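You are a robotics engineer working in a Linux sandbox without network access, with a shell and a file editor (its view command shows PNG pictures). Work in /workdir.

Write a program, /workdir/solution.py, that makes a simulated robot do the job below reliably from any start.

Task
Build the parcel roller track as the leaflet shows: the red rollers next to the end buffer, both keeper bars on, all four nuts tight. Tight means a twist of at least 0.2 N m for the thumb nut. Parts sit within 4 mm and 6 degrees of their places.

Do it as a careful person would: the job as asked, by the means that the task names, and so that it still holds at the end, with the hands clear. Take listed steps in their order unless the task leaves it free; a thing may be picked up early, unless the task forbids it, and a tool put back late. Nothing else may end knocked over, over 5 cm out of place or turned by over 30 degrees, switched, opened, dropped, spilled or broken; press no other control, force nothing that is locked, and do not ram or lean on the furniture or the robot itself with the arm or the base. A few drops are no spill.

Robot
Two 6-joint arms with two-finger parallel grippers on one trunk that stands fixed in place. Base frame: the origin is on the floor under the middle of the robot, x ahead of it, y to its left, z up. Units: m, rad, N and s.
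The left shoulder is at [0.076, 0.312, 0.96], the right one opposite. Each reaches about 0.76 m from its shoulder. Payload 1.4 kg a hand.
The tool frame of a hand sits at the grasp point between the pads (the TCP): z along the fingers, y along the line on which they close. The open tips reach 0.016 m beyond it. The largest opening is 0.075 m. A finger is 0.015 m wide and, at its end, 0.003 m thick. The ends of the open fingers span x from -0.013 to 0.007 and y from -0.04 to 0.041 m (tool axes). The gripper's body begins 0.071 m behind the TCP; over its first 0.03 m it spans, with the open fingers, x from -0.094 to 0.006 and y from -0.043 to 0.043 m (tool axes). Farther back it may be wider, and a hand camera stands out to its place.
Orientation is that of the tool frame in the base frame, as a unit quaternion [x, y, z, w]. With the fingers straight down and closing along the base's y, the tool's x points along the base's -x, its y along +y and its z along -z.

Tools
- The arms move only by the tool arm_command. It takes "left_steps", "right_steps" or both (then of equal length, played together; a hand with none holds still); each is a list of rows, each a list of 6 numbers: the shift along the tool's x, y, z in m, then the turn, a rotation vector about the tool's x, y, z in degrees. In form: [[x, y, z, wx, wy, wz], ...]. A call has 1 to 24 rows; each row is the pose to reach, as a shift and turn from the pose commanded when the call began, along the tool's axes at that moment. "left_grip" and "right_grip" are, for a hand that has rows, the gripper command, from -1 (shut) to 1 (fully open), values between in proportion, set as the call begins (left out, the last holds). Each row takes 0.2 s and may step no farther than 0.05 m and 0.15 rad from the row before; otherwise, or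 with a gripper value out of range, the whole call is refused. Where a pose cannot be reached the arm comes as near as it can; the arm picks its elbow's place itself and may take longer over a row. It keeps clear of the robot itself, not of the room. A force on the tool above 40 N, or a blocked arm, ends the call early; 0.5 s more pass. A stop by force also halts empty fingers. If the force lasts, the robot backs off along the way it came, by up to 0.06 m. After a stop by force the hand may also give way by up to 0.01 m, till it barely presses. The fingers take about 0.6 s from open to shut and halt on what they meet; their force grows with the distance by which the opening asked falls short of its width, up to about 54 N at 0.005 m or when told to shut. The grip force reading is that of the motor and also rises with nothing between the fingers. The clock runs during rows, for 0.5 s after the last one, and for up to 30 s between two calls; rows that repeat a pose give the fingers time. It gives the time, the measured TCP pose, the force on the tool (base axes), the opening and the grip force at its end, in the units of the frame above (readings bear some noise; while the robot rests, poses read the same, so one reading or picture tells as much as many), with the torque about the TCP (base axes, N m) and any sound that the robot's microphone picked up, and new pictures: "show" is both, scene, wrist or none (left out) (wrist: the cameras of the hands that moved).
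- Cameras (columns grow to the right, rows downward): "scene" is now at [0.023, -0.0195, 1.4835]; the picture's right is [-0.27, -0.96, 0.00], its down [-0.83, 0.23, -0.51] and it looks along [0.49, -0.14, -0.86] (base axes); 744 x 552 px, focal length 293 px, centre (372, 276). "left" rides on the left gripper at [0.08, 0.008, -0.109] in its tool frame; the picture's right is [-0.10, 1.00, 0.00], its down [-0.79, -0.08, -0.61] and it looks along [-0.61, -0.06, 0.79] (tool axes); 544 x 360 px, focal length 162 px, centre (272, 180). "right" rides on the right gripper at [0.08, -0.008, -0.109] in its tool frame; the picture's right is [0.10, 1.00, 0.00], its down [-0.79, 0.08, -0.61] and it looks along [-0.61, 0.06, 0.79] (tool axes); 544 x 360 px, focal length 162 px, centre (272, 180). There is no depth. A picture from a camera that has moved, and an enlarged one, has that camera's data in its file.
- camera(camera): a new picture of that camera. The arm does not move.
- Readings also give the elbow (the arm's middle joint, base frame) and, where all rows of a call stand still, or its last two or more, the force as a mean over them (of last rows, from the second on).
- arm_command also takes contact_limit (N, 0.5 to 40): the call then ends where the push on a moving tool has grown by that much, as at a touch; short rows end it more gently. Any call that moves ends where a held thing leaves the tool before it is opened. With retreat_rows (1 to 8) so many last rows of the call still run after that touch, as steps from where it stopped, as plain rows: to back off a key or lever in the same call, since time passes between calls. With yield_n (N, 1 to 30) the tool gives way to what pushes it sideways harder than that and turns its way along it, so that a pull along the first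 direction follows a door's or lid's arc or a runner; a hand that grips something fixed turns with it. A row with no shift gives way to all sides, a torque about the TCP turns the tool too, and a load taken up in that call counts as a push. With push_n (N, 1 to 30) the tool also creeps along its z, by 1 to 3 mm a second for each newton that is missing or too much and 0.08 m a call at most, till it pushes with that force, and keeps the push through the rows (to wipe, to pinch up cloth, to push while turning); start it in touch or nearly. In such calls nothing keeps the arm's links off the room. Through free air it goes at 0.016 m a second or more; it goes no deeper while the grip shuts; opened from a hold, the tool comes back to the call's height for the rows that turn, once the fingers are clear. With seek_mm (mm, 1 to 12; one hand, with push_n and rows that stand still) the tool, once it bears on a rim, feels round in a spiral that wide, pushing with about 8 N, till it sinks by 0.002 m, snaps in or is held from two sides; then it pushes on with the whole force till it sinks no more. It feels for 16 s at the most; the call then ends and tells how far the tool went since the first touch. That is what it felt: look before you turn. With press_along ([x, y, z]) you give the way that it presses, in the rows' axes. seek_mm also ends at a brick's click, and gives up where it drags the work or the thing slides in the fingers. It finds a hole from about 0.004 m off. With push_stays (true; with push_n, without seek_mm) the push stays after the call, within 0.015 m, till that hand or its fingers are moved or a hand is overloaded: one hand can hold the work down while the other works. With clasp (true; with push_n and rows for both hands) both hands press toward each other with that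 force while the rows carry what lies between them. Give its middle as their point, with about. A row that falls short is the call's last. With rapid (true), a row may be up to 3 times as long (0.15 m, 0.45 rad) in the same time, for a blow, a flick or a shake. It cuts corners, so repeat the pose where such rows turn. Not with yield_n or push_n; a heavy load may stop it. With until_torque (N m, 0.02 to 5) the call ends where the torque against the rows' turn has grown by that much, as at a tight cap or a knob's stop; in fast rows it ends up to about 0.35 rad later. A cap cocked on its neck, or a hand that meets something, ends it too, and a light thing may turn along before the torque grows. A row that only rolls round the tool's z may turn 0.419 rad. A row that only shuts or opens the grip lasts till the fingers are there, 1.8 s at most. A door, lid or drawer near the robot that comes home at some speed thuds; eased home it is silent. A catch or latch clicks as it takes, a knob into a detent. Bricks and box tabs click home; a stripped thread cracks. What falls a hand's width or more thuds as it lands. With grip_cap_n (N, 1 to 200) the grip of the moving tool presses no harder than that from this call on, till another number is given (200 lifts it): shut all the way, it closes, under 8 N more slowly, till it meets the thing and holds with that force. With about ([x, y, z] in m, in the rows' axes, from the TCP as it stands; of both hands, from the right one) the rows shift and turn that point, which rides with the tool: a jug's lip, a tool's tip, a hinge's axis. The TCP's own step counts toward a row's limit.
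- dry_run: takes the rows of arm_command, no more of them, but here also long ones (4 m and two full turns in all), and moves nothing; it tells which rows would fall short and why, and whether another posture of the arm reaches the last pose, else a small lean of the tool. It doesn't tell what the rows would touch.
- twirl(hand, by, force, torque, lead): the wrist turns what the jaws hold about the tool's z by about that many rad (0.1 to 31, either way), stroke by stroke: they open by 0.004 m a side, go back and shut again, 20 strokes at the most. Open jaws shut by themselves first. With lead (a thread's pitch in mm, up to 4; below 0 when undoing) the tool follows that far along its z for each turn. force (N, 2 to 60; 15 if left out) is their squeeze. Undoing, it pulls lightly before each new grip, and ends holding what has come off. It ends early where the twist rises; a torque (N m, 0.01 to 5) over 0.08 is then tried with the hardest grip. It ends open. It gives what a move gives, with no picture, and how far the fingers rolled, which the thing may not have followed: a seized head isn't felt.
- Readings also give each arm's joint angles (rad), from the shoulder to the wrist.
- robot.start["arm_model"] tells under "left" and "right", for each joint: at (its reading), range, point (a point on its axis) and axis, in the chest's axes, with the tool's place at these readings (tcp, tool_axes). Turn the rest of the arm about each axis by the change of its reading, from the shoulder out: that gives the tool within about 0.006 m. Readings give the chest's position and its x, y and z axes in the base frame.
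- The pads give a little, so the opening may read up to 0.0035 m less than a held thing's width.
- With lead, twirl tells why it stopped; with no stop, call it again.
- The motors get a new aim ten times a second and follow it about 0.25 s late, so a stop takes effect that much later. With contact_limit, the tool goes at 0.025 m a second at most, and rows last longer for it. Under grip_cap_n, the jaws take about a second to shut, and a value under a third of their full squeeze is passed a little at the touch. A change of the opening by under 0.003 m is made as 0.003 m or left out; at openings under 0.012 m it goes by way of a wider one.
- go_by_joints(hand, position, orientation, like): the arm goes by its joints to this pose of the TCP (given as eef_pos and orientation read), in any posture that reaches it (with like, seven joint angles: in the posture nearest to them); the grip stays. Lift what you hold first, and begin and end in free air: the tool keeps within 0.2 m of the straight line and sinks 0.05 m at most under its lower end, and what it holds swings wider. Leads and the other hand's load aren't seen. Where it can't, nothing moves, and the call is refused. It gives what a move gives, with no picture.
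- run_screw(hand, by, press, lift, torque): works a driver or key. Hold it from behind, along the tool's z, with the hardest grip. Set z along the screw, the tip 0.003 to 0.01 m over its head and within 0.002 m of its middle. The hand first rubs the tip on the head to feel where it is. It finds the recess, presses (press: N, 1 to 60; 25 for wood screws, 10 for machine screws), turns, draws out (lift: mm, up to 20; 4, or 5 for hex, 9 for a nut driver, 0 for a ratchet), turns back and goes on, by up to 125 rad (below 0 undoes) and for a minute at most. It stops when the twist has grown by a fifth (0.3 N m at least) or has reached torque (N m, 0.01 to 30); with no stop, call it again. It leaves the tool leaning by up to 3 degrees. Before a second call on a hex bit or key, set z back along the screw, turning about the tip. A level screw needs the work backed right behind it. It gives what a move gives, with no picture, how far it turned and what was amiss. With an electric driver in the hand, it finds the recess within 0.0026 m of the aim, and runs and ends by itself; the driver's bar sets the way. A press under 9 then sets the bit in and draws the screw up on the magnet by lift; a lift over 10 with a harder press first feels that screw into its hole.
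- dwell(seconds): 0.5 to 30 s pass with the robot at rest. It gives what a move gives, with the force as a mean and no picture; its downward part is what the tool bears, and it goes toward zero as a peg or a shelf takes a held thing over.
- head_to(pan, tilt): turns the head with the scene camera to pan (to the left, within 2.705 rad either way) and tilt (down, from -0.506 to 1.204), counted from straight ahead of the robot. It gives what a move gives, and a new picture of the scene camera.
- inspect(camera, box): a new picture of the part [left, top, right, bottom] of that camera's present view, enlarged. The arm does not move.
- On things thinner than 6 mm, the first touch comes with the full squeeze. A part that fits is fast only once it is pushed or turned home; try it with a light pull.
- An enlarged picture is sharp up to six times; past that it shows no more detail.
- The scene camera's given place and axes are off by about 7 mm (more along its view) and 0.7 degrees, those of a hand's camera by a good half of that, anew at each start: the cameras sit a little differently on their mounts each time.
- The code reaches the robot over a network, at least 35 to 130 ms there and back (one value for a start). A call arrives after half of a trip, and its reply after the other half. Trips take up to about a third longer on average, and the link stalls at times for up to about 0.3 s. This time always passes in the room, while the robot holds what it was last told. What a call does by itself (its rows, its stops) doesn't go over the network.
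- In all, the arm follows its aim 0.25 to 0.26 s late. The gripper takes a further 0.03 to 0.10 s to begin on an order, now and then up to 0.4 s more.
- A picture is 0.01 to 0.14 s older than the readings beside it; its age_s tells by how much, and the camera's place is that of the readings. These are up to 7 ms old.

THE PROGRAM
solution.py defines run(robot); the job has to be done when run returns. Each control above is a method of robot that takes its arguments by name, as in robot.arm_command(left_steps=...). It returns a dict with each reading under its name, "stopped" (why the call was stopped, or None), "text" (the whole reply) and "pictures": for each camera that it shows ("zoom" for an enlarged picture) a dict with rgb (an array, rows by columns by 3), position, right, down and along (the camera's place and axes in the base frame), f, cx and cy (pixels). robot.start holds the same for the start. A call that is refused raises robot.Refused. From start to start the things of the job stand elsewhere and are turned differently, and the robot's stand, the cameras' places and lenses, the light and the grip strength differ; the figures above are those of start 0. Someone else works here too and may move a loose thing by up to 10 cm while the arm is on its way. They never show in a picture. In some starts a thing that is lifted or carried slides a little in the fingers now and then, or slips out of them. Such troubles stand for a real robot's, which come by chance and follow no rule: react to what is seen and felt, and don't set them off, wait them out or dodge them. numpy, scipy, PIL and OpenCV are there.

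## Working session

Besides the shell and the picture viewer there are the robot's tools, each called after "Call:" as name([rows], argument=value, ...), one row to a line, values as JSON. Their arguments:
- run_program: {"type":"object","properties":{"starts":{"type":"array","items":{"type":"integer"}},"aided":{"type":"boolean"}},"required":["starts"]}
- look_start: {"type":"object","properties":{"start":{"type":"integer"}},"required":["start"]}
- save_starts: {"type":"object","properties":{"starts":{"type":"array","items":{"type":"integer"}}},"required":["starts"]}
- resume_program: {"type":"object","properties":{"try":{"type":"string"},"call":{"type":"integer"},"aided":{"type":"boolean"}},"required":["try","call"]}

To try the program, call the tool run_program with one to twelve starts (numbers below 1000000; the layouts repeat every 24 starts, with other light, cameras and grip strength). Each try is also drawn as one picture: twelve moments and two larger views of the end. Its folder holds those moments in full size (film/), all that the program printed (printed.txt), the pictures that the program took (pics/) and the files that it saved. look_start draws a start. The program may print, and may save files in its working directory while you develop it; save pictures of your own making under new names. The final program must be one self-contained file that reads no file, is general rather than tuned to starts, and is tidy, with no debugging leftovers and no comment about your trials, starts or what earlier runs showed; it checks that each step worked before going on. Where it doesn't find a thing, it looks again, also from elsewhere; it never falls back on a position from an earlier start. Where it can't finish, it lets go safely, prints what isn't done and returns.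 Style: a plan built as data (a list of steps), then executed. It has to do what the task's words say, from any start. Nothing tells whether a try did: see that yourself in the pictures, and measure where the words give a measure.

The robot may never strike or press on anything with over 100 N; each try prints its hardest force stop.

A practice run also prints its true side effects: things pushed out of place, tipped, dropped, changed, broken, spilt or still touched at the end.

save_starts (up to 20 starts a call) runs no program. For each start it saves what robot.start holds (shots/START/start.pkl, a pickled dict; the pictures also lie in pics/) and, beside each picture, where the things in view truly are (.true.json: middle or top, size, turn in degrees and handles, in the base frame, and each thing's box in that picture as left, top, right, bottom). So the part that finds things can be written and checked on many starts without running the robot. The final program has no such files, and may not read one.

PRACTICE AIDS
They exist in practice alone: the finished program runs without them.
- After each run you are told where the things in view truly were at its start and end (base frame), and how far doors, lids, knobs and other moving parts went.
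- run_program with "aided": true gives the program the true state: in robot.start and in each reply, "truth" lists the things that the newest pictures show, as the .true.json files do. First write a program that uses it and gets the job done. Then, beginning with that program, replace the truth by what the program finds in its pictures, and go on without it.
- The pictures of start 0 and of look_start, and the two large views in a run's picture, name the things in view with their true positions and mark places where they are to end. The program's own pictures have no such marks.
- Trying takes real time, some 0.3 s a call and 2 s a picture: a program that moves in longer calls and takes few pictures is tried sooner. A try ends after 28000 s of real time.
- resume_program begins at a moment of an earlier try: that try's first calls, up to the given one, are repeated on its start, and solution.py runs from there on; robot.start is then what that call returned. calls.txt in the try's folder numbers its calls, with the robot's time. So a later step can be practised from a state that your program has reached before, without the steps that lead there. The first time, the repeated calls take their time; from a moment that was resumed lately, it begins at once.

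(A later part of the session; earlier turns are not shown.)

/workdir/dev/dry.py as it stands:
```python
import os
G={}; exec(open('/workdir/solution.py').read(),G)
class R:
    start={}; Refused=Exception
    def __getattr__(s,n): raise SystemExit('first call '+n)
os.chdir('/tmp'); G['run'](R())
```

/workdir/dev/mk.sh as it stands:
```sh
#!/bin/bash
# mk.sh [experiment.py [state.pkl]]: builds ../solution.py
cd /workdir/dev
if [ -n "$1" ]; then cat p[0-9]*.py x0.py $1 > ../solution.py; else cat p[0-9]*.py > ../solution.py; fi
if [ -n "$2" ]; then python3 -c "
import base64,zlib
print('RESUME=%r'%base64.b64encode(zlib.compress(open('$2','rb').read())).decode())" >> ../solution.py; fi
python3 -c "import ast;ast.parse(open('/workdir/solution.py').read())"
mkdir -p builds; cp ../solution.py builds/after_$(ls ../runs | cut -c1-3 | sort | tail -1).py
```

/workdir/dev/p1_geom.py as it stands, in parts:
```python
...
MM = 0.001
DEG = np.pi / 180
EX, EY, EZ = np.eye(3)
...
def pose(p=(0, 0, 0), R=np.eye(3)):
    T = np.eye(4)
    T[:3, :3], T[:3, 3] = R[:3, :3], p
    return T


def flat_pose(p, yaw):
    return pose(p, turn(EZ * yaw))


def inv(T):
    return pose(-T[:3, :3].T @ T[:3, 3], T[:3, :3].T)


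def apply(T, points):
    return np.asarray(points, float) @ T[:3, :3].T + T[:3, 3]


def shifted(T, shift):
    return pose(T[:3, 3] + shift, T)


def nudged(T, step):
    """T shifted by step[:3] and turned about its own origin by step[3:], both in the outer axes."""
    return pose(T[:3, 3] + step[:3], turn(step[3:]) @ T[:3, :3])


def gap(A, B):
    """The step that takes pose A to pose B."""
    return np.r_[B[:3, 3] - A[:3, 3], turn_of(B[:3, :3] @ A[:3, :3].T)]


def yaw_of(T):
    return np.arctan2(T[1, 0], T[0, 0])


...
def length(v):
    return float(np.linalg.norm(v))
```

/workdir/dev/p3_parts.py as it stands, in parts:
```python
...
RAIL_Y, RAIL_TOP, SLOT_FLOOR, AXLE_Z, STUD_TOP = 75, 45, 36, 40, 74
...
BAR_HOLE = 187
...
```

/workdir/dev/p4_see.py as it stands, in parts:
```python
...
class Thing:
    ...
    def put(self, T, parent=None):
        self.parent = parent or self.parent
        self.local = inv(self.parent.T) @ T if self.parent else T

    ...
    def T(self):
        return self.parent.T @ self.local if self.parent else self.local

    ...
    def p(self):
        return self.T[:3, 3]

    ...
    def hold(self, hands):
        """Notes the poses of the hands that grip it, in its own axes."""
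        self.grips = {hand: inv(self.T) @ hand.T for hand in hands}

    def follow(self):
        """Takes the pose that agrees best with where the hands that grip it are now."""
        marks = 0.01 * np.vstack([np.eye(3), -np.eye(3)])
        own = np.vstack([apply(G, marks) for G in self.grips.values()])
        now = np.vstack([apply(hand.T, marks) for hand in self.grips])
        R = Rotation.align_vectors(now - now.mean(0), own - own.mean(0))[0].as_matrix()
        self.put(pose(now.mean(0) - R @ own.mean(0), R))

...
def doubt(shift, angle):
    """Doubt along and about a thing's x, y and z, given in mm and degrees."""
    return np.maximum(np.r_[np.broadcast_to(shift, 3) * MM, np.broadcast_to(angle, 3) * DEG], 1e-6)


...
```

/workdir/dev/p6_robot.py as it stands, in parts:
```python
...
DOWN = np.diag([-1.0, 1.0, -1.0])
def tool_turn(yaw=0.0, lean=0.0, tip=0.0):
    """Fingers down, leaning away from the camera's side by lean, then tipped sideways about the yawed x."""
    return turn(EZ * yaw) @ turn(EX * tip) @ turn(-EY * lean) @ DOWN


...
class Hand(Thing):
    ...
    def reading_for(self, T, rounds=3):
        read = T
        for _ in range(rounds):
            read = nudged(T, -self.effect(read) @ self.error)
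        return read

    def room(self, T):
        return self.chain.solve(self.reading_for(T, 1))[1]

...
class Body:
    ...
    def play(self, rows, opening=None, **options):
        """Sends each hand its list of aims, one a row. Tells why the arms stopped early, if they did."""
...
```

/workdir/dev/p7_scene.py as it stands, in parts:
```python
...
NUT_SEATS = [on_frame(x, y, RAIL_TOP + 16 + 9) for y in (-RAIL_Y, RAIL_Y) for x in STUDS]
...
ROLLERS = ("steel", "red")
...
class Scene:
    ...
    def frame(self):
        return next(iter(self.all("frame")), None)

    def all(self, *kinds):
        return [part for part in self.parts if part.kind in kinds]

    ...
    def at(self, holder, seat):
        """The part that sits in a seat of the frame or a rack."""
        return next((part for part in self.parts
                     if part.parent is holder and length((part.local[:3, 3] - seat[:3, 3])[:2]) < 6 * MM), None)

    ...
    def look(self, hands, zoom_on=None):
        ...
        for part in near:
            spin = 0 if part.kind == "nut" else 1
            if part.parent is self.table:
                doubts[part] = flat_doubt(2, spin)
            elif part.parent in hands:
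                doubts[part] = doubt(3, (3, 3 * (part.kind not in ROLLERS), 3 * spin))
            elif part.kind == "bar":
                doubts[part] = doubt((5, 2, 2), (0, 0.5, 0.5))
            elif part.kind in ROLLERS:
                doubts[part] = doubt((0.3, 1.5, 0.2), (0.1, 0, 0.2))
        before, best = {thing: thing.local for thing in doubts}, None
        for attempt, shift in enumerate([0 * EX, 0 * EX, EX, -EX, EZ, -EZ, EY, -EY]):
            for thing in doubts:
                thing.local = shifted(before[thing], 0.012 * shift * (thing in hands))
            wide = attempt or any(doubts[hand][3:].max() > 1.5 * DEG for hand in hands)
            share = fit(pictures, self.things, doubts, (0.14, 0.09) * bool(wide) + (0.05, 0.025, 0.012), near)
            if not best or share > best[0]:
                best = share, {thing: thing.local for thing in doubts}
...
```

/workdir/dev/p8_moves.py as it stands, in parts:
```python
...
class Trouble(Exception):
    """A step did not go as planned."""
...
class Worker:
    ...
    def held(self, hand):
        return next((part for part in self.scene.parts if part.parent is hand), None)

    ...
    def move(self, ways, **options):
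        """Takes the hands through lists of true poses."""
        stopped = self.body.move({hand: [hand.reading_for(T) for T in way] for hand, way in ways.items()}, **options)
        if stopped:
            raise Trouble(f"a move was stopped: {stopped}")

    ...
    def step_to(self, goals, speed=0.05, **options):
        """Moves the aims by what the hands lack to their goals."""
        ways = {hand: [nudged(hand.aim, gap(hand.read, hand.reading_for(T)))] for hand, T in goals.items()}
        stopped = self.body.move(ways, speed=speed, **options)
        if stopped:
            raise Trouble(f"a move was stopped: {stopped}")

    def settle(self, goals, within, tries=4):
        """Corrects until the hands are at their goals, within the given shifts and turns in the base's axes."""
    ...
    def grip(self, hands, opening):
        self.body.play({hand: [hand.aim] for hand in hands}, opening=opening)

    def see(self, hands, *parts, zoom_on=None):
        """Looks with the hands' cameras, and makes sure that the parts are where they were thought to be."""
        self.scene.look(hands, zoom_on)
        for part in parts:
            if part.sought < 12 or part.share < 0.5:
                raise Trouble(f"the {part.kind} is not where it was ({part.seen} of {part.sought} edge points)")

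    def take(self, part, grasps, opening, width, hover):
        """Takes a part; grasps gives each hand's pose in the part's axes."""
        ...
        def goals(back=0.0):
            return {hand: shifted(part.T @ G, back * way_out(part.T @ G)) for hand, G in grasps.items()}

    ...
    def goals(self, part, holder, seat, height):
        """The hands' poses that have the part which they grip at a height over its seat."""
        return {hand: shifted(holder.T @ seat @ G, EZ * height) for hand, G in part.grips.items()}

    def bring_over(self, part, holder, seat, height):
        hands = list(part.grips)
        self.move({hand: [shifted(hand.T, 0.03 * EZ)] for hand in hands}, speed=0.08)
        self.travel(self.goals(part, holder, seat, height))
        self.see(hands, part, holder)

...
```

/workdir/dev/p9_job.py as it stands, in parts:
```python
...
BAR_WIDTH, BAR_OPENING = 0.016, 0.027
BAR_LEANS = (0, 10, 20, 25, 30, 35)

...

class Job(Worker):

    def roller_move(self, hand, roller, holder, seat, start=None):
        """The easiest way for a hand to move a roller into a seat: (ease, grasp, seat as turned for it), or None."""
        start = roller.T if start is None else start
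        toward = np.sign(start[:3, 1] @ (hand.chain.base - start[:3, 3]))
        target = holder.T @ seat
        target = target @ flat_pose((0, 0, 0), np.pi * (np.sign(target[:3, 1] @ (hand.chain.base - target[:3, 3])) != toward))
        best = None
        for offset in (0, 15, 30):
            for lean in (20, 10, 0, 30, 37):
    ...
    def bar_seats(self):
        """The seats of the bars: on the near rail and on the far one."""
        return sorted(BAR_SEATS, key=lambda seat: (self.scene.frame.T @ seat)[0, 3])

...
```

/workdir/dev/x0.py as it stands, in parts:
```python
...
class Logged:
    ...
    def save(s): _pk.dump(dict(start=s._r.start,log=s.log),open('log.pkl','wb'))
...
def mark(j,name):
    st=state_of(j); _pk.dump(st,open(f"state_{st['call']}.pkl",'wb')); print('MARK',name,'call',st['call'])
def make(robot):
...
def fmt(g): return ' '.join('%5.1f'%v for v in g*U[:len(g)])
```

View /tmp/m.png

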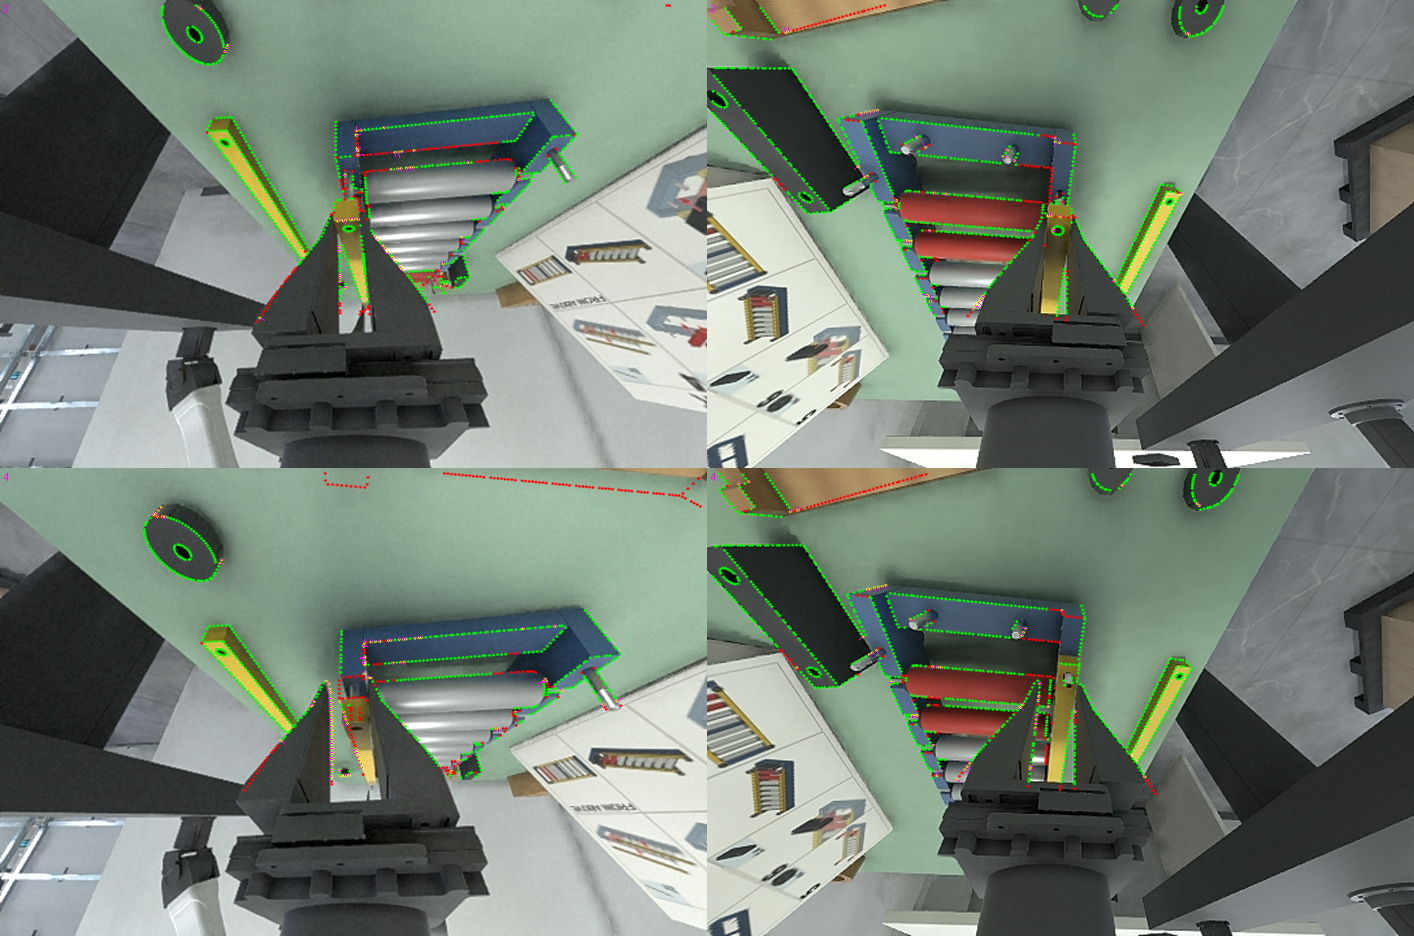

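```bash
cd /workdir/dev && cat > e7.py <<'EOF'
def run(robot):
    robot=Logged(robot)
    try:
        j=make(robot); s=j.scene; frame=s.frame; hands=j.hands
        bar=j.held(hands[0])
        seat=j.bar_seats()[0]; seat=seat @ flat_pose((0, 0, 0), np.pi * (bar.T[:3, 0] @ frame.T[:3, 0] < 0))
        off=np.zeros(3)
        def goal(h): return {hand: shifted(frame.T@seat,(off+EZ*(STUD_TOP-RAIL_TOP+h))*MM)@G for hand,G in bar.grips.items()}
        ends={hand:np.sign(G[0,3]) for hand,G in bar.grips.items()}
        def studs(): return {hand:apply(frame.T@seat,np.array([e*BAR_HOLE,0,STUD_TOP-RAIL_TOP-8])*MM) for hand,e in ends.items()}
        def tell(t):
            bar.follow()
            d=[apply(bar.T,np.array([e*BAR_HOLE,0,-8])*MM)-studs()[hand] for hand,e in ends.items()]
            print('%-8s'%t,' | '.join(map(fmt,d)),'lag',' | '.join(fmt(gap(h.aim,h.read)[:3]) for h in hands))
            return d
        j.step_to(goal(3)); j.step_to(goal(-8)); j.see(hands,bar,frame); tell('in')
        for o in ((1.5,0),(-1.5,0),(0,1.5),(0,-1.5),(2,2),(-2,-2),(2,-2),(-2,2),(0,0)):
            off[:2]=o; print('offset',o)
            j.step_to(goal(-9)); tell('-9')
            for rep in range(2):
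                k=np.arange(1,25); fade=np.minimum(1,(24-k)/5)
                w=np.c_[4*fade*np.sin(k*2*np.pi/5),3*fade*np.sin(k*2*np.pi/12.5),-(12 if rep==0 else 0)*np.minimum(1,k/14)]*MM
                j.body.play({h:[shifted(h.aim,v) for v in w] for h in hands}); d=tell('shake')
                if max(v[2] for v in d)<-0.0165: break
            off[:2]=0
            j.move({h:[T] for h,T in goal(-8).items()},speed=0.05); j.step_to(goal(-4)); tell('up')
    finally:
        robot.save()
EOF
./mk.sh e7.py ../runs/010_start0/state_190.pkl; python3 dry.py
```

```text
first call arm_command
```

Call:
resume_program(try="010_start0", call=190)

```text
start 0: the program ran to its end; ended at 354 s after 47 calls; force stops 0; side effects: keeper is still touched; picture: runs/013_start0/film.png
truly, at the start (base frame, m): steel roller middle [0.572, 0.327, 0.765], turned -100.0 degrees; steel roller middle [0.564, 0.283, 0.765], turned -100.0 degrees; steel roller middle [0.549, 0.194, 0.765], turned -100.0 degrees; steel roller middle [0.611, -0.401, 0.765], turned -77.0 degrees; steel roller middle [0.632, -0.489, 0.765], turned -77.0 degrees; steel roller middle [0.642, -0.533, 0.765], turned -77.0 degrees; brake roller middle [0.556, 0.239, 0.765], turned -100.0 degrees; brake roller middle [0.622, -0.445, 0.765], turned -77.0 degrees; keeper bar middle [0.353, -0.084, 0.748], turned -93.0 degrees; keeper bar middle [0.412, -0.099, 0.748], turned -94.0 degrees; end buffer middle [0.677, -0.297, 0.765], turned -171.0 degrees; thumb nut middle [0.389, 0.169, 0.749], turned -17.0 degrees; thumb nut middle [0.402, 0.253, 0.749], turned -78.0 degrees; thumb nut middle [0.447, -0.409, 0.749], turned -70.0 degrees; thumb nut middle [0.382, -0.408, 0.749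], turned -25.0 degrees; pen tray middle [0.02, 0.686, 0.854], turned -44.0 degrees
truly, at the end (base frame, m): steel roller middle [0.536, -0.031, 0.78], turned -90.0 degrees; steel roller middle [0.536, 0.014, 0.78], turned -90.0 degrees; steel roller middle [0.534, 0.06, 0.78], turned -90.0 degrees; steel roller middle [0.534, -0.165, 0.78], turned -90.0 degrees; steel roller middle [0.535, -0.075, 0.78], turned -90.0 degrees; steel roller middle [0.534, -0.12, 0.78], turned -90.0 degrees; brake roller middle [0.536, -0.21, 0.78], turned -90.0 degrees; brake roller middle [0.535, -0.255, 0.78], turned -90.0 degrees; keeper bar middle [0.353, -0.084, 0.748], turned -93.0 degrees; keeper bar middle [0.46, -0.097, 0.816], turned -90.0 degrees; end buffer middle [0.677, -0.297, 0.765], turned -171.0 degrees; thumb nut middle [0.389, 0.169, 0.749], turned -17.0 degrees; thumb nut middle [0.402, 0.253, 0.749], turned -78.0 degrees; thumb nut middle [0.447, -0.409, 0.749], turned -70.0 degrees; thumb nut middle [0.382, -0.408, 0.749], turned -25.0 degrees; track frame middle [0.535, -0.112, 0.777], turned -90.0 degrees
-0.5   0.1  -7.7 |  -0.2   0.1  -6.4 lag  -0.1   1.5  -6.9 |  -0.4  -1.1  -4.6
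offset (0, 1.5)
-9         0.3   0.6  -5.5 |   0.1   0.6  -7.3 lag   0.2   1.1  -3.4 |  -0.2  -2.9  -3.0
shake     -0.2   0.8 -15.1 |  -0.8   0.8 -17.4 lag  -0.2  -0.3  -1.0 |  -1.0  -1.1  -1.0
shake     -0.1   0.6 -15.0 |  -0.5   0.6 -18.0 lag   0.0   0.2  -0.9 |  -0.6  -2.0  -1.6
up         0.5  -0.1  -2.4 |  -0.3  -0.1  -3.5 lag   0.1  -0.9  -2.8 |   0.0  -0.3  -6.4
offset (0, -1.5)
-9         0.5  -1.3  -4.8 |  -0.6  -1.3  -5.8 lag   0.5  -0.8   1.4 |  -0.6  -0.1  -3.3
shake      0.8  -1.3 -17.9 |  -1.1  -1.3 -19.3 lag   0.9  -0.8   0.3 |  -1.1  -0.2  -4.6
up        -0.7   0.1  -4.4 |  -0.5   0.1  -4.0 lag  -0.8  -0.5  -5.2 |  -0.4  -0.4  -5.2
offset (2, 2)
-9         0.3   0.6  -4.9 |   0.8   0.6  -4.8 lag  -2.6  -2.4  -1.1 |  -1.7  -1.4  -1.1
shake      1.4   0.7 -13.5 |   1.0   0.7 -12.4 lag  -1.3  -1.9   2.3 |  -1.3  -1.7   3.2
shake      2.0   1.0 -13.3 |   1.0   1.0 -12.6 lag  -0.7  -1.0   2.5 |  -1.4  -2.0   3.1
up        -0.3   0.7  -5.8 |  -0.6   0.7  -6.6 lag  -0.4  -0.1  -5.5 |  -1.1   0.8  -6.5
offset (-2, -2)
-9        -0.6  -1.6  -6.0 |  -0.6  -1.6  -7.1 lag   0.9   0.5  -2.5 |   0.4   0.8  -4.6
shake     -0.1  -1.5 -14.7 |   0.8  -1.5 -15.6 lag   1.3   0.2   0.8 |   1.5   1.3  -0.9
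shake     -0.3  -1.4 -14.4 |  -0.5  -1.4 -17.8 lag   1.1   0.6   1.1 |   0.3   0.8  -3.0
up         0.0   0.0  -6.7 |  -1.6   0.0  -7.0 lag   0.4   1.1  -4.8 |  -2.1  -1.3  -6.8
offset (2, -2)
-9         0.5  -1.3  -6.7 |   0.4  -1.3  -7.7 lag  -1.1   1.5  -2.6 |  -3.8  -0.4  -5.6
shake      1.0  -1.5 -17.7 |  -0.2  -1.5 -17.6 lag  -0.3   1.9  -1.6 |  -4.1  -1.1  -3.5
up        -0.7  -0.2  -4.6 |   0.1  -0.2  -5.0 lag  -0.7   0.4  -5.4 |   0.6  -0.6  -5.7
offset (-2, 2)
-9         0.1   0.7  -5.9 |  -0.7   0.7  -6.6 lag   1.2  -1.4  -2.3 |   1.8  -1.6  -3.2
shake     -0.3   0.7 -17.0 |  -0.6   0.7 -15.9 lag   0.8  -0.6  -1.5 |   1.7  -2.4  -0.4
shake     -0.1   0.7 -15.7 |  -0.7   0.7 -15.7 lag   1.0  -0.6  -0.2 |   1.7  -2.5  -0.2
up        -1.2  -0.1  -6.9 |  -0.4  -0.1  -6.9 lag  -1.5  -0.0  -5.7 |  -0.2  -1.3  -4.6
offset (0, 0)
-9         0.3   0.6  -6.5 |  -0.4   0.6  -7.4 lag  -1.2   1.1  -3.2 |  -0.5  -1.4  -3.2
shake      0.8   0.2 -16.0 |  -0.6   0.3 -19.1 lag  -0.6  -0.2  -0.7 |  -0.6  -1.0  -2.7
shake      1.1   0.6 -14.8 |  -0.1   0.6 -18.2 lag  -0.3   0.6   0.5 |  -0.1  -1.1  -1.8
up        -0.6  -0.2  -4.4 |   0.8  -0.2  -5.2 lag  -0.9  -0.2  -3.8 |   0.9  -1.5  -6.7
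```

```bash
cd /workdir/dev && cat >> p9_job.py <<'EOF'

    def stroke_range(self, hand, place, lean):
        """The longest run of yaws in which a hand can work at a nut's place: its lowest and its highest."""
        yaws = np.arange(-150, 151, 5) * DEG
        ok = [min(hand.room(nut_grasp(place + EZ * rise, yaw, lean)) for rise in (0, 0.03)) > 0.014 for yaw in yaws]
        runs = np.flatnonzero(np.diff(np.r_[0, ok, 0])).reshape(-1, 2)
        return yaws[max(runs, key=np.ptp) - (0, 1)] if len(runs) else np.zeros(2)

    def nut_work(self, seat):
        """The hand for a nut's seat, its lean, and the yaws at which its strokes begin and end."""
        place = (self.scene.frame.T @ seat)[:3, 3]
        hand = min(self.hands, key=lambda hand: length(hand.chain.base - place))
        ranges = {lean: self.stroke_range(hand, place, lean) for lean in (10, 20, 30, 35)}
        lean = max(ranges, key=lambda lean: min(np.ptp(ranges[lean]), 160 * DEG) - lean * DEG / 2)
        half = min(np.ptp(ranges[lean]), 130 * DEG) / 2
        if half < 15 * DEG:
            raise Trouble("a stud is out of reach")
        return hand, lean, ranges[lean].mean() + half, ranges[lean].mean() - half

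    def take_nut(self, hand, lean):
        options = []
        for nut in self.scene.all("nut"):
            for yaw in np.arange(-120, 121, 15) * DEG if nut.parent is self.scene.table else ():
                T = nut_grasp(nut.p, yaw, lean)
                ease = self.ease(hand, T, NUT_OPENING, [nut])
                if ease is not None:
                    options.append((ease - abs(yaw) / 2 - 5 * length(nut.p - hand.chain.base), nut, T))
        if not options:
            raise Trouble(f"the {hand.side} hand reaches no nut")
        ease, nut, T = max(options, key=lambda option: option[0])
        self.take(nut, {hand: inv(nut.T) @ T}, NUT_OPENING, NUT_WIDTH, 0.03)
        return nut
EOF
python3 - <<'EOF'
s=open('p9_job.py').read()
s=s.replace("BAR_LEANS =","NUT_WIDTH, NUT_OPENING = 0.0266, 0.04\nBAR_LEANS =").replace('''

class Job(Worker):''','''

def nut_grasp(p, yaw, lean):
    """The hand's pose round an upright nut whose middle is at p."""
    return flat_pose(p, yaw) @ pose(np.array([-lean / 6, 0, 11.5]) * MM, tool_turn(0, lean * DEG))


class Job(Worker):''')
open('p9_job.py','w').write(s)
s=open('p7_scene.py').read()
s=s.replace('''            elif part.kind in ROLLERS:
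                doubts[part] = doubt((0.3''','''            elif part.kind == "nut":
                doubts[part] = doubt((0.5, 0.5, 3), (1, 1, 0))
            elif part.kind in ROLLERS:
                doubts[part] = doubt((0.3''')
open('p7_scene.py','w').write(s)
EOF
cat > e9.py <<'EOF'
def run(robot):
    robot=Logged(robot)
    try:
        j=make(robot); s=j.scene; frame=s.frame
        for seat in NUT_SEATS:
            h,lean,a,b=j.nut_work(seat); print(h.side,lean,a/DEG,b/DEG)
        seat=NUT_SEATS[1]
        hand,lean,a,b=j.nut_work(seat)
        nut=j.take_nut(hand,lean)
        G=nut.grips[hand]
        seat=seat@flat_pose((0,0,0),a-yaw_of(frame.T@seat@G@pose(R=DOWN)))
        def tell(t):
            d=inv(frame.T@seat)@nut.T
            print('%-8s'%t,'nut',fmt(nut.p-(frame.T@seat)[:3,3]),'tilt',fmt(np.r_[0,0,0,nut.T[:2,2]])[18:],'lag',fmt(gap(hand.aim,hand.read)),'F',hand.force,'T',hand.torque,hand.opening,j.body.reply.get('sound',''))
        def look(t): j.see([hand],nut,frame,zoom_on={hand:nut.p}); tell(t+' %.2f'%nut.share)
        j.bring_over(nut,frame,seat,0.013+0.016); tell('over')
        j.step_to(j.goals(nut,frame,seat,0.013+0.008)); look('8')
        j.step_to(j.goals(nut,frame,seat,0.013+0.003)); tell('3'); mark(j,'nut over')
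        j.step_to(j.goals(nut,frame,seat,0.013-0.008)); look('-8')
        mark(j,'nut on')
        centre=(frame.T@seat)[:3,3]
        for k in range(4):
            A=hand.aim; n=4
            j.body.play({hand:[pose(centre)@flat_pose((0,0,0),(b-a)/4*(i+1)/n)@pose(-centre)@A for i in range(n)]}); tell('turn')
        print(j.body.reply['text'])
        look('turned')
        j.body.move({hand:[shifted(hand.aim,0.016*EZ)]},speed=0.03); look('pulled')
    finally:
        robot.save()
EOF
./mk.sh e9.py ../runs/012_start0/state_242.pkl; python3 dry.py
```

```text
left 10 32.49999999999999 -97.50000000000001
right 10 72.49999999999999 -57.50000000000001
left 35 45.0 -85.0
right 10 70.0 -60.00000000000001first call arm_command
```

Call:
resume_program(try="012_start0", call=242)

```text
start 0: the program ran to its end; ended at 323 s after 24 calls; force stops 0; side effects: track nut is still touched; picture: runs/014_start0/film.png
truly, at the start (base frame, m): steel roller middle [0.572, 0.327, 0.765], turned -100.0 degrees; steel roller middle [0.564, 0.283, 0.765], turned -100.0 degrees; steel roller middle [0.549, 0.194, 0.765], turned -100.0 degrees; steel roller middle [0.611, -0.401, 0.765], turned -77.0 degrees; steel roller middle [0.632, -0.489, 0.765], turned -77.0 degrees; steel roller middle [0.642, -0.533, 0.765], turned -77.0 degrees; brake roller middle [0.556, 0.239, 0.765], turned -100.0 degrees; brake roller middle [0.622, -0.445, 0.765], turned -77.0 degrees; keeper bar middle [0.353, -0.084, 0.748], turned -93.0 degrees; keeper bar middle [0.412, -0.099, 0.748], turned -94.0 degrees; end buffer middle [0.677, -0.297, 0.765], turned -171.0 degrees; thumb nut middle [0.389, 0.169, 0.749], turned -17.0 degrees; thumb nut middle [0.402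, 0.253, 0.749], turned -78.0 degrees; thumb nut middle [0.447, -0.409, 0.749], turned -70.0 degrees; thumb nut middle [0.382, -0.408, 0.749], turned -25.0 degrees; pen tray middle [0.02, 0.686, 0.854], turned -44.0 degrees
truly, at the end (base frame, m): steel roller middle [0.489, -0.032, 0.78], turned -90.0 degrees; steel roller middle [0.488, 0.013, 0.78], turned -90.0 degrees; steel roller middle [0.488, 0.058, 0.78], turned -90.0 degrees; steel roller middle [0.489, -0.167, 0.78], turned -89.0 degrees; steel roller middle [0.489, -0.077, 0.78], turned -90.0 degrees; steel roller middle [0.488, -0.121, 0.78], turned -89.0 degrees; brake roller middle [0.49, -0.212, 0.78], turned -89.0 degrees; brake roller middle [0.49, -0.256, 0.78], turned -90.0 degrees; keeper bar middle [0.563, -0.098, 0.793], turned -90.0 degrees; keeper bar middle [0.412, -0.099, 0.793], turned -90.0 degrees; end buffer middle [0.677, -0.297, 0.765], turned -171.0 degrees; thumb nut middle [0.389, 0.169, 0.749], turned -17.0 degrees; thumb nut middle [0.402, 0.253, 0.749], turned -78.0 degrees; thumb nut middle [0.447, -0.409, 0.749], turned -70.0 degrees; thumb nut middle [0.414, -0.287, 0.816], turned -79.0 degrees; track frame middle [0.488, -0.113, 0.777], turned -90.0 degrees
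32.49999999999999 -97.50000000000001
right 10 72.49999999999999 -57.50000000000001
left 35 45.0 -85.0
right 10 70.0 -60.00000000000001
  306 at grasp r off   0.8  -0.6   1.2  -0.2  -0.5   0.1 | lag   3.8   0.5   2.9  -0.1  -0.4   0.0 F [-0.9 -0.6  3.4] open 0.0397
over     nut   3.0  -7.1  28.1 tilt  -0.7  -0.1 lag   0.4  -1.4   0.4  -0.1  -0.1  -0.5 F [-2.6 -0.1  0.6] T [ 0.02 -0.01  0.01] 0.0258 
8 0.80   nut   1.5   0.4  23.5 tilt  -0.5  -0.1 lag   1.9  -0.9   2.1   0.0  -0.5  -0.1 F [0.  0.1 0.5] T [ 0.    0.01 -0.02] 0.0258 
3        nut  -1.3   0.5  14.6 tilt   0.6  -0.1 lag   0.8  -0.5   0.6   0.1   0.1   0.0 F [ 0.  -0.1  1.6] T [0.01 0.02 0.01] 0.0258 
MARK nut over call 254
-8 0.81  nut  -0.3  -0.9   7.2 tilt  -0.6  -0.5 lag   0.5  -1.0   1.8  -0.0   0.1  -0.0 F [-0.3 -1.5  0.8] T [0.11 0.03 0.02] 0.0258 
MARK nut on call 257
turn     nut   1.1  -0.8   7.0 tilt  -1.3   2.1 lag  -3.2  -4.4   1.7   0.7   0.9  -0.2 F [-0.4 -4.8  0.5] T [0.67 0.55 0.06] 0.026 
turn     nut   1.8  -2.5   6.7 tilt   0.5   5.1 lag  -8.3  -6.3   1.0   1.2   2.1   0.1 F [-2.4 -6.4  1.8] T [1.04 0.35 0.12] 0.0262 
turn     nut   1.4  -4.2   7.4 tilt   3.7   7.3 lag -13.5  -4.8   1.0   1.6   2.8   0.2 F [-2.5 -7.1  2.2] T [ 1.38 -0.36  0.13] 0.0269 
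turn     nut  -0.2  -6.4   6.1 tilt   7.8   7.9 lag -17.3  -1.7  -1.2   1.9   3.6   0.4 F [-8.  -5.3  0.9] T [ 1.28 -1.12  0.1 ] 0.0273 
time: 320.9
left_eef_pos: [0.2411, 0.4818, 0.9941]
left_orientation: [-0.261, 0.96, 0.026, 0.098]
left_force: [0.8, 0.0, -0.8]
left_torque: [0.04, -0.01, -0.03]
left_opening: 0.0273
left_finger_force: 0.1
left_joint angles: [-0.778, -0.077, 0.0, 1.826, 1.196, 1.52, -0.243]
left_elbow: [0.0599, 0.3, 1.223]
right_eef_pos: [0.4209, -0.2866, 0.8235]
right_orientation: [0.502, 0.859, -0.082, 0.062]
right_force: [-8.0, -5.3, 0.9]
right_torque: [1.28, -1.12, 0.1]
right_opening: 0.0273
right_finger_force: 54.1
right_joint angles: [0.026, 0.534, 0.0, 1.765, 0.824, 1.777, 1.08]
right_elbow: [0.215, -0.2961, 1.1871]
right joints allow a turn about the tool's z of: [0.873, -3.316]
chest position: [-0.0002, -0.0001, 0.9601]
chest axes: [[1.0, 0.0, 0.0002], [0.0, 1.0, 0.0002], [-0.0002, -0.0002, 1.0]]
head pan, tilt: [-0.002, 0.977]
turned 0.62 nut  -2.0   0.0   7.0 tilt   6.3   5.5 lag -17.3  -1.7  -1.2   1.9   3.6   0.4 F [-8.  -5.3  0.9] T [ 1.28 -1.12  0.1 ] 0.0273 
pulled 0.81 nut  -0.3   0.1   6.3 tilt   3.4   3.5 lag -18.1  -1.9 -15.6   1.6   3.8   0.1 F [-9.  -4.  -8.6] T [ 0.63 -0.64  0.07] 0.0273
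```

```bash
cd /workdir/dev && cat > e10.py <<'EOF'
def run(robot):
    robot=Logged(robot)
    try:
        j=make(robot); s=j.scene; frame=s.frame
        seat=NUT_SEATS[1]
        hand,lean,a,b=j.nut_work(seat); nut=j.held(hand)
        def centre(): return (frame.T@seat)[:3,3]
        def tell(t):
            print('%-8s'%t,'h %.1f'%((nut.p-centre())[2]/MM),'lag',fmt(gap(hand.aim,hand.read)),'F',hand.force,'Tz',hand.torque[2],hand.opening,[l for l in j.body.reply['text'].split('\n') if 'sound' in l or 'stop' in l])
        def glide(poses,**k):
            lag=gap(hand.read,hand.aim)
            return j.body.play({hand:[nudged(hand.reading_for(T),lag) for T in poses]},**k)
        def swing(angle,sink=0.0,**k):
            n=int(abs(angle)/0.13)+1; c=centre(); T=hand.T
            return glide([flat_pose(c-EZ*sink*i/n,angle*i/n)@pose(-c)@T for i in range(1,n+1)],**k)
        for stroke in range(20):
            h=(nut.p-centre())[2]; tight=False
            if h>0.0025: swing(b-a,0.001); tell('turn')
            else:
                A=hand.aim; c=centre(); T=hand.T; lag=gap(hand.read,hand.aim)
                for i in range(1,14):
                    j.body.play({hand:[nudged(hand.reading_for(flat_pose(c,(b-a)*(i-f)/13)@pose(-c)@T),lag) for f in (0.5,0)]})
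                    if abs(hand.torque[2])>0.15 or i%4==0: tell('t%d'%i)
                    if abs(hand.torque[2])>0.45: tight=True; break
            nut.follow(); nut.put(pose([*centre()[:2],nut.p[2]]),frame); nut.hold([])
            j.grip([hand],NUT_OPENING)
            if not tight: swing(a-yaw_of(hand.T@pose(R=DOWN)))
            j.see([hand],nut,frame); tell('seen %d'%stroke)
            if tight: break
            goal={hand:nut_grasp(nut.p,a,lean)}
            print('    off',fmt(gap(goal[hand],hand.T)))
            j.settle(goal,doubt((2,2,1.5),1.5),2)
            mark(j,'stroke')
            j.grip([hand],0); nut.put(nut.T,hand); nut.hold([hand])
    finally:
        robot.save()
EOF
./mk.sh e10.py ../runs/014_start0/state_257.pkl; python3 dry.py
```

```text
first call arm_command
```

Call:
resume_program(try="014_start0", call=257)

```text
start 0: the program ran to its end; ended at 512 s after 135 calls; force stops 0; side effects: none; picture: runs/015_start0/film.png
truly, at the start (base frame, m): steel roller middle [0.572, 0.327, 0.765], turned -100.0 degrees; steel roller middle [0.564, 0.283, 0.765], turned -100.0 degrees; steel roller middle [0.549, 0.194, 0.765], turned -100.0 degrees; steel roller middle [0.611, -0.401, 0.765], turned -77.0 degrees; steel roller middle [0.632, -0.489, 0.765], turned -77.0 degrees; steel roller middle [0.642, -0.533, 0.765], turned -77.0 degrees; brake roller middle [0.556, 0.239, 0.765], turned -100.0 degrees; brake roller middle [0.622, -0.445, 0.765], turned -77.0 degrees; keeper bar middle [0.353, -0.084, 0.748], turned -93.0 degrees; keeper bar middle [0.412, -0.099, 0.748], turned -94.0 degrees; end buffer middle [0.677, -0.297, 0.765], turned -171.0 degrees; thumb nut middle [0.389, 0.169, 0.749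], turned -17.0 degrees; thumb nut middle [0.402, 0.253, 0.749], turned -78.0 degrees; thumb nut middle [0.447, -0.409, 0.749], turned -70.0 degrees; thumb nut middle [0.382, -0.408, 0.749], turned -25.0 degrees; pen tray middle [0.02, 0.686, 0.854], turned -44.0 degrees
truly, at the end (base frame, m): steel roller middle [0.489, -0.032, 0.78], turned -90.0 degrees; steel roller middle [0.488, 0.013, 0.78], turned -90.0 degrees; steel roller middle [0.488, 0.058, 0.78], turned -90.0 degrees; steel roller middle [0.489, -0.166, 0.78], turned -89.0 degrees; steel roller middle [0.489, -0.077, 0.78], turned -90.0 degrees; steel roller middle [0.488, -0.121, 0.78], turned -89.0 degrees; brake roller middle [0.489, -0.211, 0.78], turned -89.0 degrees; brake roller middle [0.49, -0.256, 0.78], turned -90.0 degrees; keeper bar middle [0.563, -0.098, 0.793], turned -90.0 degrees; keeper bar middle [0.413, -0.099, 0.793], turned -90.0 degrees; end buffer middle [0.677, -0.297, 0.765], turned -171.0 degrees; thumb nut middle [0.389, 0.169, 0.749], turned -17.0 degrees; thumb nut middle [0.402, 0.253, 0.749], turned -78.0 degrees; thumb nut middle [0.447, -0.409, 0.749], turned -70.0 degrees; thumb nut middle [0.413, -0.286, 0.811], turned 21.0 degrees; track frame middle [0.487, -0.113, 0.777], turned -90.0 degrees
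1.7  -1.7  -0.1   0.2 F [-0.7 -0.7  0.3] Tz 0.02 0.0258 []
seen 9   h 2.5 lag   0.9  -1.2  -1.6  -0.2   0.2  -0.4 F [ 2.9 -0.3 -1.7] Tz -0.04 0.0399 []
    off   0.6   5.3  -0.3   2.1  -0.2  -1.2
MARK stroke call 324
turn     h 1.7 lag   2.3  -7.7  -1.0  -1.5  -0.4   0.2 F [-0.9 -2.2  1.2] Tz 0.01 0.0258 []
seen 10  h 2.3 lag   1.0  -1.1  -0.4  -0.4   0.1  -0.4 F [ 0.   0.7 -0.7] Tz -0.03 0.0399 []
    off   3.5   9.8   0.6   2.2  -0.8  -0.6
MARK stroke call 331
t4       h 2.1 lag   5.3   0.4   0.7  -0.1  -0.8   0.6 F [-1.1 -1.  -0.1] Tz 0.04 0.0252 []
t8       h 2.0 lag   6.5  -2.9   0.7  -0.6  -1.1   0.2 F [-0.5 -1.2 -0.2] Tz 0.09 0.0252 []
t12      h 1.5 lag   4.8  -5.4  -0.0  -1.1  -0.9   0.3 F [-4.4 -1.3  0. ] Tz 0.05 0.0252 []
seen 11  h 1.8 lag   1.4  -0.5  -1.8  -0.2   0.2  -0.2 F [ 4.2 -0.2 -1. ] Tz -0.03 0.0401 []
    off   0.9   9.2  -1.5   1.6  -0.2  -0.6
MARK stroke call 350
t3       h 2.0 lag   3.0   0.3  -3.1  -0.1  -0.4   2.0 F [ 1.7 -1.8  0.4] Tz 0.21 0.0258 []
t4       h 2.3 lag   3.7  -0.9  -2.7  -0.2  -0.5   2.0 F [ 0.7 -2.  -0.2] Tz 0.27 0.0258 []
t6       h 2.4 lag   4.8  -1.5  -2.6  -0.5  -0.8   1.1 F [ 4.4 -1.5 -0.9] Tz 0.16 0.0258 []
t7       h 2.6 lag   5.1  -3.0  -2.4  -0.6  -0.9   0.8 F [ 5.2 -2.  -0.8] Tz 0.18 0.0258 []
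t8       h 2.5 lag   5.1  -2.7  -2.6  -0.8  -0.9   1.2 F [ 3.8 -2.4 -1.6] Tz 0.1 0.0258 []
t12      h 2.0 lag   3.4  -6.5  -3.3  -1.5  -0.3   0.1 F [ 1.7 -0.2  0.3] Tz 0.04 0.0258 []
seen 12  h 1.7 lag   1.9  -0.3  -0.7  -0.3  -0.0   0.0 F [-4.2 -0.5  0.7] Tz -0.07 0.0399 []
    off   3.3   8.0   2.3   1.6  -0.5  -0.5
MARK stroke call 369
t3       h 1.5 lag   7.5   0.0   1.8  -0.1  -1.4   1.8 F [ 0.7 -0.3  1. ] Tz 0.18 0.0258 []
t4       h 1.8 lag   8.0  -0.5   2.1  -0.2  -1.6   2.4 F [ 0.6 -1.1 -0.3] Tz 0.28 0.0258 []
t6       h 1.8 lag   9.1  -0.7   2.1  -0.4  -1.8   1.4 F [ 0.2 -1.7  0.1] Tz 0.17 0.0258 []
t8       h 1.5 lag   9.5  -3.0   1.8  -0.6  -1.9   0.9 F [-0.8 -3.1  1.3] Tz 0.17 0.0258 []
t11      h 1.5 lag   8.8  -5.3   1.8  -0.8  -1.9   0.7 F [-0.7 -2.6  1.6] Tz 0.17 0.0258 []
t12      h 1.3 lag   8.2  -6.0   1.5  -1.1  -1.8  -0.1 F [-0.8 -2.9  4.5] Tz 0.09 0.0258 []
seen 13  h 1.0 lag   7.4   1.2   3.3   0.8  -1.5  -0.4 F [1.5 0.1 0.2] Tz -0.09 0.0399 []
    off  10.6   8.5   1.3   1.2  -2.0  -0.3
MARK stroke call 388
t1       h 1.0 lag   3.7  -0.4  -2.9  -0.5  -0.7   3.1 F [ 2.9 -1.5  0.1] Tz 0.6 0.0252 []
seen 14  h 1.0 lag   1.9   0.7  -3.0  -0.0  -0.1   0.9 F [ 0.7 -0.2  0.3] Tz 0.04 0.0403 []
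```

```bash
cd /workdir/runs; grep -v MARK 015_start0/printed.txt | cut -c1-130 | head -40
```

```text
turn     h 6.4 lag   1.7  -7.9   1.8  -1.7   0.1   0.4 F [-3.2 -1.2  2. ] Tz 0.08 0.0258 []
seen 0   h 5.7 lag   1.6  -0.9  -1.8  -0.2  -0.2  -0.6 F [ 2.9  0.5 -1.1] Tz -0.05 0.0399 []
    off  -1.1   7.3  -3.5   0.5  -0.3  -0.5
turn     h 5.1 lag   0.8  -5.4  -2.7  -1.6  -0.1   0.5 F [ 2.1 -1.3  0.6] Tz 0.04 0.0258 []
seen 1   h 5.3 lag   1.1  -0.8  -0.0  -0.1  -0.1  -0.3 F [ 0.9 -0.1  0.5] Tz -0.02 0.0399 []
    off   3.9   6.7   2.7   2.7  -1.4  -0.8
turn     h 4.7 lag   2.8  -7.0   1.3  -1.5  -0.3  -0.0 F [-2.9 -2.   1.6] Tz 0.04 0.0252 []
seen 2   h 5.1 lag   1.9  -1.3  -1.0  -0.0  -0.2  -0.1 F [-2.7  0.  -1.3] Tz -0.02 0.0401 []
    off   4.0   7.3  -3.1   1.1  -0.4  -0.0
turn     h 4.2 lag   7.4  -6.3  -0.5  -1.8  -1.4  -0.1 F [ 3.2 -1.6 -1.1] Tz 0.08 0.0258 []
seen 3   h 4.4 lag   2.2  -1.7  -1.5  -0.2  -0.2  -0.3 F [0.8 0.  0.1] Tz -0.05 0.0399 []
    off  -0.2   4.7  -1.4   1.3  -0.0  -0.6
turn     h 3.4 lag   5.1  -7.3  -2.5  -1.8  -0.5  -0.1 F [-3.  -2.1 -0.4] Tz 0.07 0.0258 []
seen 4   h 4.1 lag   1.6  -2.0  -1.8  -0.1  -0.1  -0.3 F [ 2.8 -0.2 -1.4] Tz -0.06 0.0399 []
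    off  -1.7   9.0  -1.4   1.8  -0.2  -0.4
turn     h 3.6 lag   3.1  -7.6   0.4  -1.8  -0.5  -0.1 F [-0.2 -2.1  0.4] Tz 0.03 0.0252 []
seen 5   h 3.7 lag   1.2  -1.5  -0.7  -0.4  -0.0  -0.3 F [ 0.   1.2 -0.2] Tz -0.03 0.0401 []
    off   0.8   4.5   0.4   0.8  -0.3  -0.4
turn     h 3.0 lag   5.3  -7.3   0.5  -1.9  -0.9   0.2 F [ 0.4 -1.2  4. ] Tz 0.07 0.0258 []
seen 6   h 3.6 lag   1.0  -2.4  -1.3  -0.0  -0.1  -0.2 F [ 3.4  0.3 -1.1] Tz -0.04 0.0399 []
    off   1.7   7.5  -2.5   1.9  -0.5  -0.2
turn     h 2.4 lag   2.2  -7.0  -2.5  -1.2  -0.1   0.2 F [ 1.7 -2.  -0.1] Tz 0.09 0.0258 []
seen 7   h 3.0 lag   1.9  -1.4  -0.7  -0.3  -0.2  -0.1 F [2.2 0.3 0.3] Tz -0.03 0.0399 []
    off   2.8   7.2   0.5   1.3  -1.1  -0.6
turn     h 2.2 lag   4.0  -6.8   0.6  -1.7  -0.5  -0.2 F [-3.5 -3.3  0.1] Tz 0.05 0.0252 []
seen 8   h 2.7 lag   3.2  -1.7  -0.4  -0.0  -0.6  -0.4 F [ 1.1  0.5 -0.3] Tz -0.06 0.0401 []
    off   1.4   7.8  -1.6   1.4  -0.4   0.0
turn     h 1.8 lag   2.4  -5.1  -1.7  -1.7  -0.1   0.2 F [-0.7 -0.7  0.3] Tz 0.02 0.0258 []
seen 9   h 2.5 lag   0.9  -1.2  -1.6  -0.2   0.2  -0.4 F [ 2.9 -0.3 -1.7] Tz -0.04 0.0399 []
    off   0.6   5.3  -0.3   2.1  -0.2  -1.2
turn     h 1.7 lag   2.3  -7.7  -1.0  -1.5  -0.4   0.2 F [-0.9 -2.2  1.2] Tz 0.01 0.0258 []
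seen 10  h 2.3 lag   1.0  -1.1  -0.4  -0.4   0.1  -0.4 F [ 0.   0.7 -0.7] Tz -0.03 0.0399 []
    off   3.5   9.8   0.6   2.2  -0.8  -0.6
t4       h 2.1 lag   5.3   0.4   0.7  -0.1  -0.8   0.6 F [-1.1 -1.  -0.1] Tz 0.04 0.0252 []
t8       h 2.0 lag   6.5  -2.9   0.7  -0.6  -1.1   0.2 F [-0.5 -1.2 -0.2] Tz 0.09 0.0252 []
t12      h 1.5 lag   4.8  -5.4  -0.0  -1.1  -0.9   0.3 F [-4.4 -1.3  0. ] Tz 0.05 0.0252 []
seen 11  h 1.8 lag   1.4  -0.5  -1.8  -0.2   0.2  -0.2 F [ 4.2 -0.2 -1. ] Tz -0.03 0.0401 []
    off   0.9   9.2  -1.5   1.6  -0.2  -0.6
t3       h 2.0 lag   3.0   0.3  -3.1  -0.1  -0.4   2.0 F [ 1.7 -1.8  0.4] Tz 0.21 0.0258 []
t4       h 2.3 lag   3.7  -0.9  -2.7  -0.2  -0.5   2.0 F [ 0.7 -2.  -0.2] Tz 0.27 0.0258 []
```

```bash
cd /workdir/dev && ls ../runs/015_start0/ | head -30; tail -8 ../runs/015_start0/calls.txt; cat > e10.py <<'EOF'
def run(robot):
    robot=Logged(robot)
    try:
        j=make(robot); s=j.scene; frame=s.frame
        seat=NUT_SEATS[1]
        hand,lean,a,b=j.nut_work(seat); nut=s.at(frame,seat)
        def centre(): return (frame.T@seat)[:3,3]
        def tell(t):
            print('%-8s'%t,'h %.1f'%((nut.p-centre())[2]/MM),'tcp %.1f'%((hand.p-centre())[2]/MM),'yaw %.1f'%(yaw_of(hand.T@pose(R=DOWN))/DEG),'lag',fmt(gap(hand.aim,hand.read)),'F',hand.force,'Tz',hand.torque[2],hand.opening,[l for l in j.body.reply['text'].split('\n') if 'sound' in l or 'stop' in l or 'hear' in l])
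        j.see([hand],nut,frame,zoom_on={hand:nut.p}); tell('seen')
        for stroke in range(4):
            goal={hand:nut_grasp(nut.p+0.004*EZ,a,lean)}
            j.move({hand:[goal[hand]]}); j.settle(goal,doubt((1.5,1.5,1),1),4)
            j.see([hand],nut,frame,zoom_on={hand:nut.p}); tell('seen')
            j.grip([hand],0); nut.put(nut.T,hand); nut.hold([hand]); tell('grip')
            c=centre(); T=hand.T; lag=gap(hand.read,hand.aim); tight=False
            for i in range(1,27):
                j.body.play({hand:[nudged(hand.reading_for(flat_pose(c,(b-a)*i/26)@pose(-c)@T),lag)]})
                if abs(hand.torque[2])>0.12 or i%6==0: tell('t%d'%i)
                if abs(hand.torque[2])>0.65: tight=True; break
            nut.follow(); nut.put(pose([*centre()[:2],nut.p[2]]),frame); nut.hold([])
            j.grip([hand],NUT_OPENING)
            j.see([hand],nut,frame,zoom_on={hand:nut.p}); tell('seen')
            if tight: break
    finally:
        robot.save()
EOF
./mk.sh e10.py ../runs/015_start0/state_388.pkl; python3 dry.py
```

```text
calls.txt
film
film.png
log.pkl
pics
printed.txt
solution.py
state_263.pkl
state_270.pkl
state_277.pkl
state_283.pkl
state_290.pkl
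state_297.pkl
state_304.pkl
state_311.pkl
state_318.pkl
state_324.pkl
state_331.pkl
state_350.pkl
state_369.pkl
state_388.pkl
385 507.1 s arm_command
386 507.2 s camera
387 508.5 s arm_command
388 509.3 s arm_command
389 510.2 s arm_command
390 511.2 s arm_command
391 512.1 s arm_command
392 512.2 s camerafirst call camera
```

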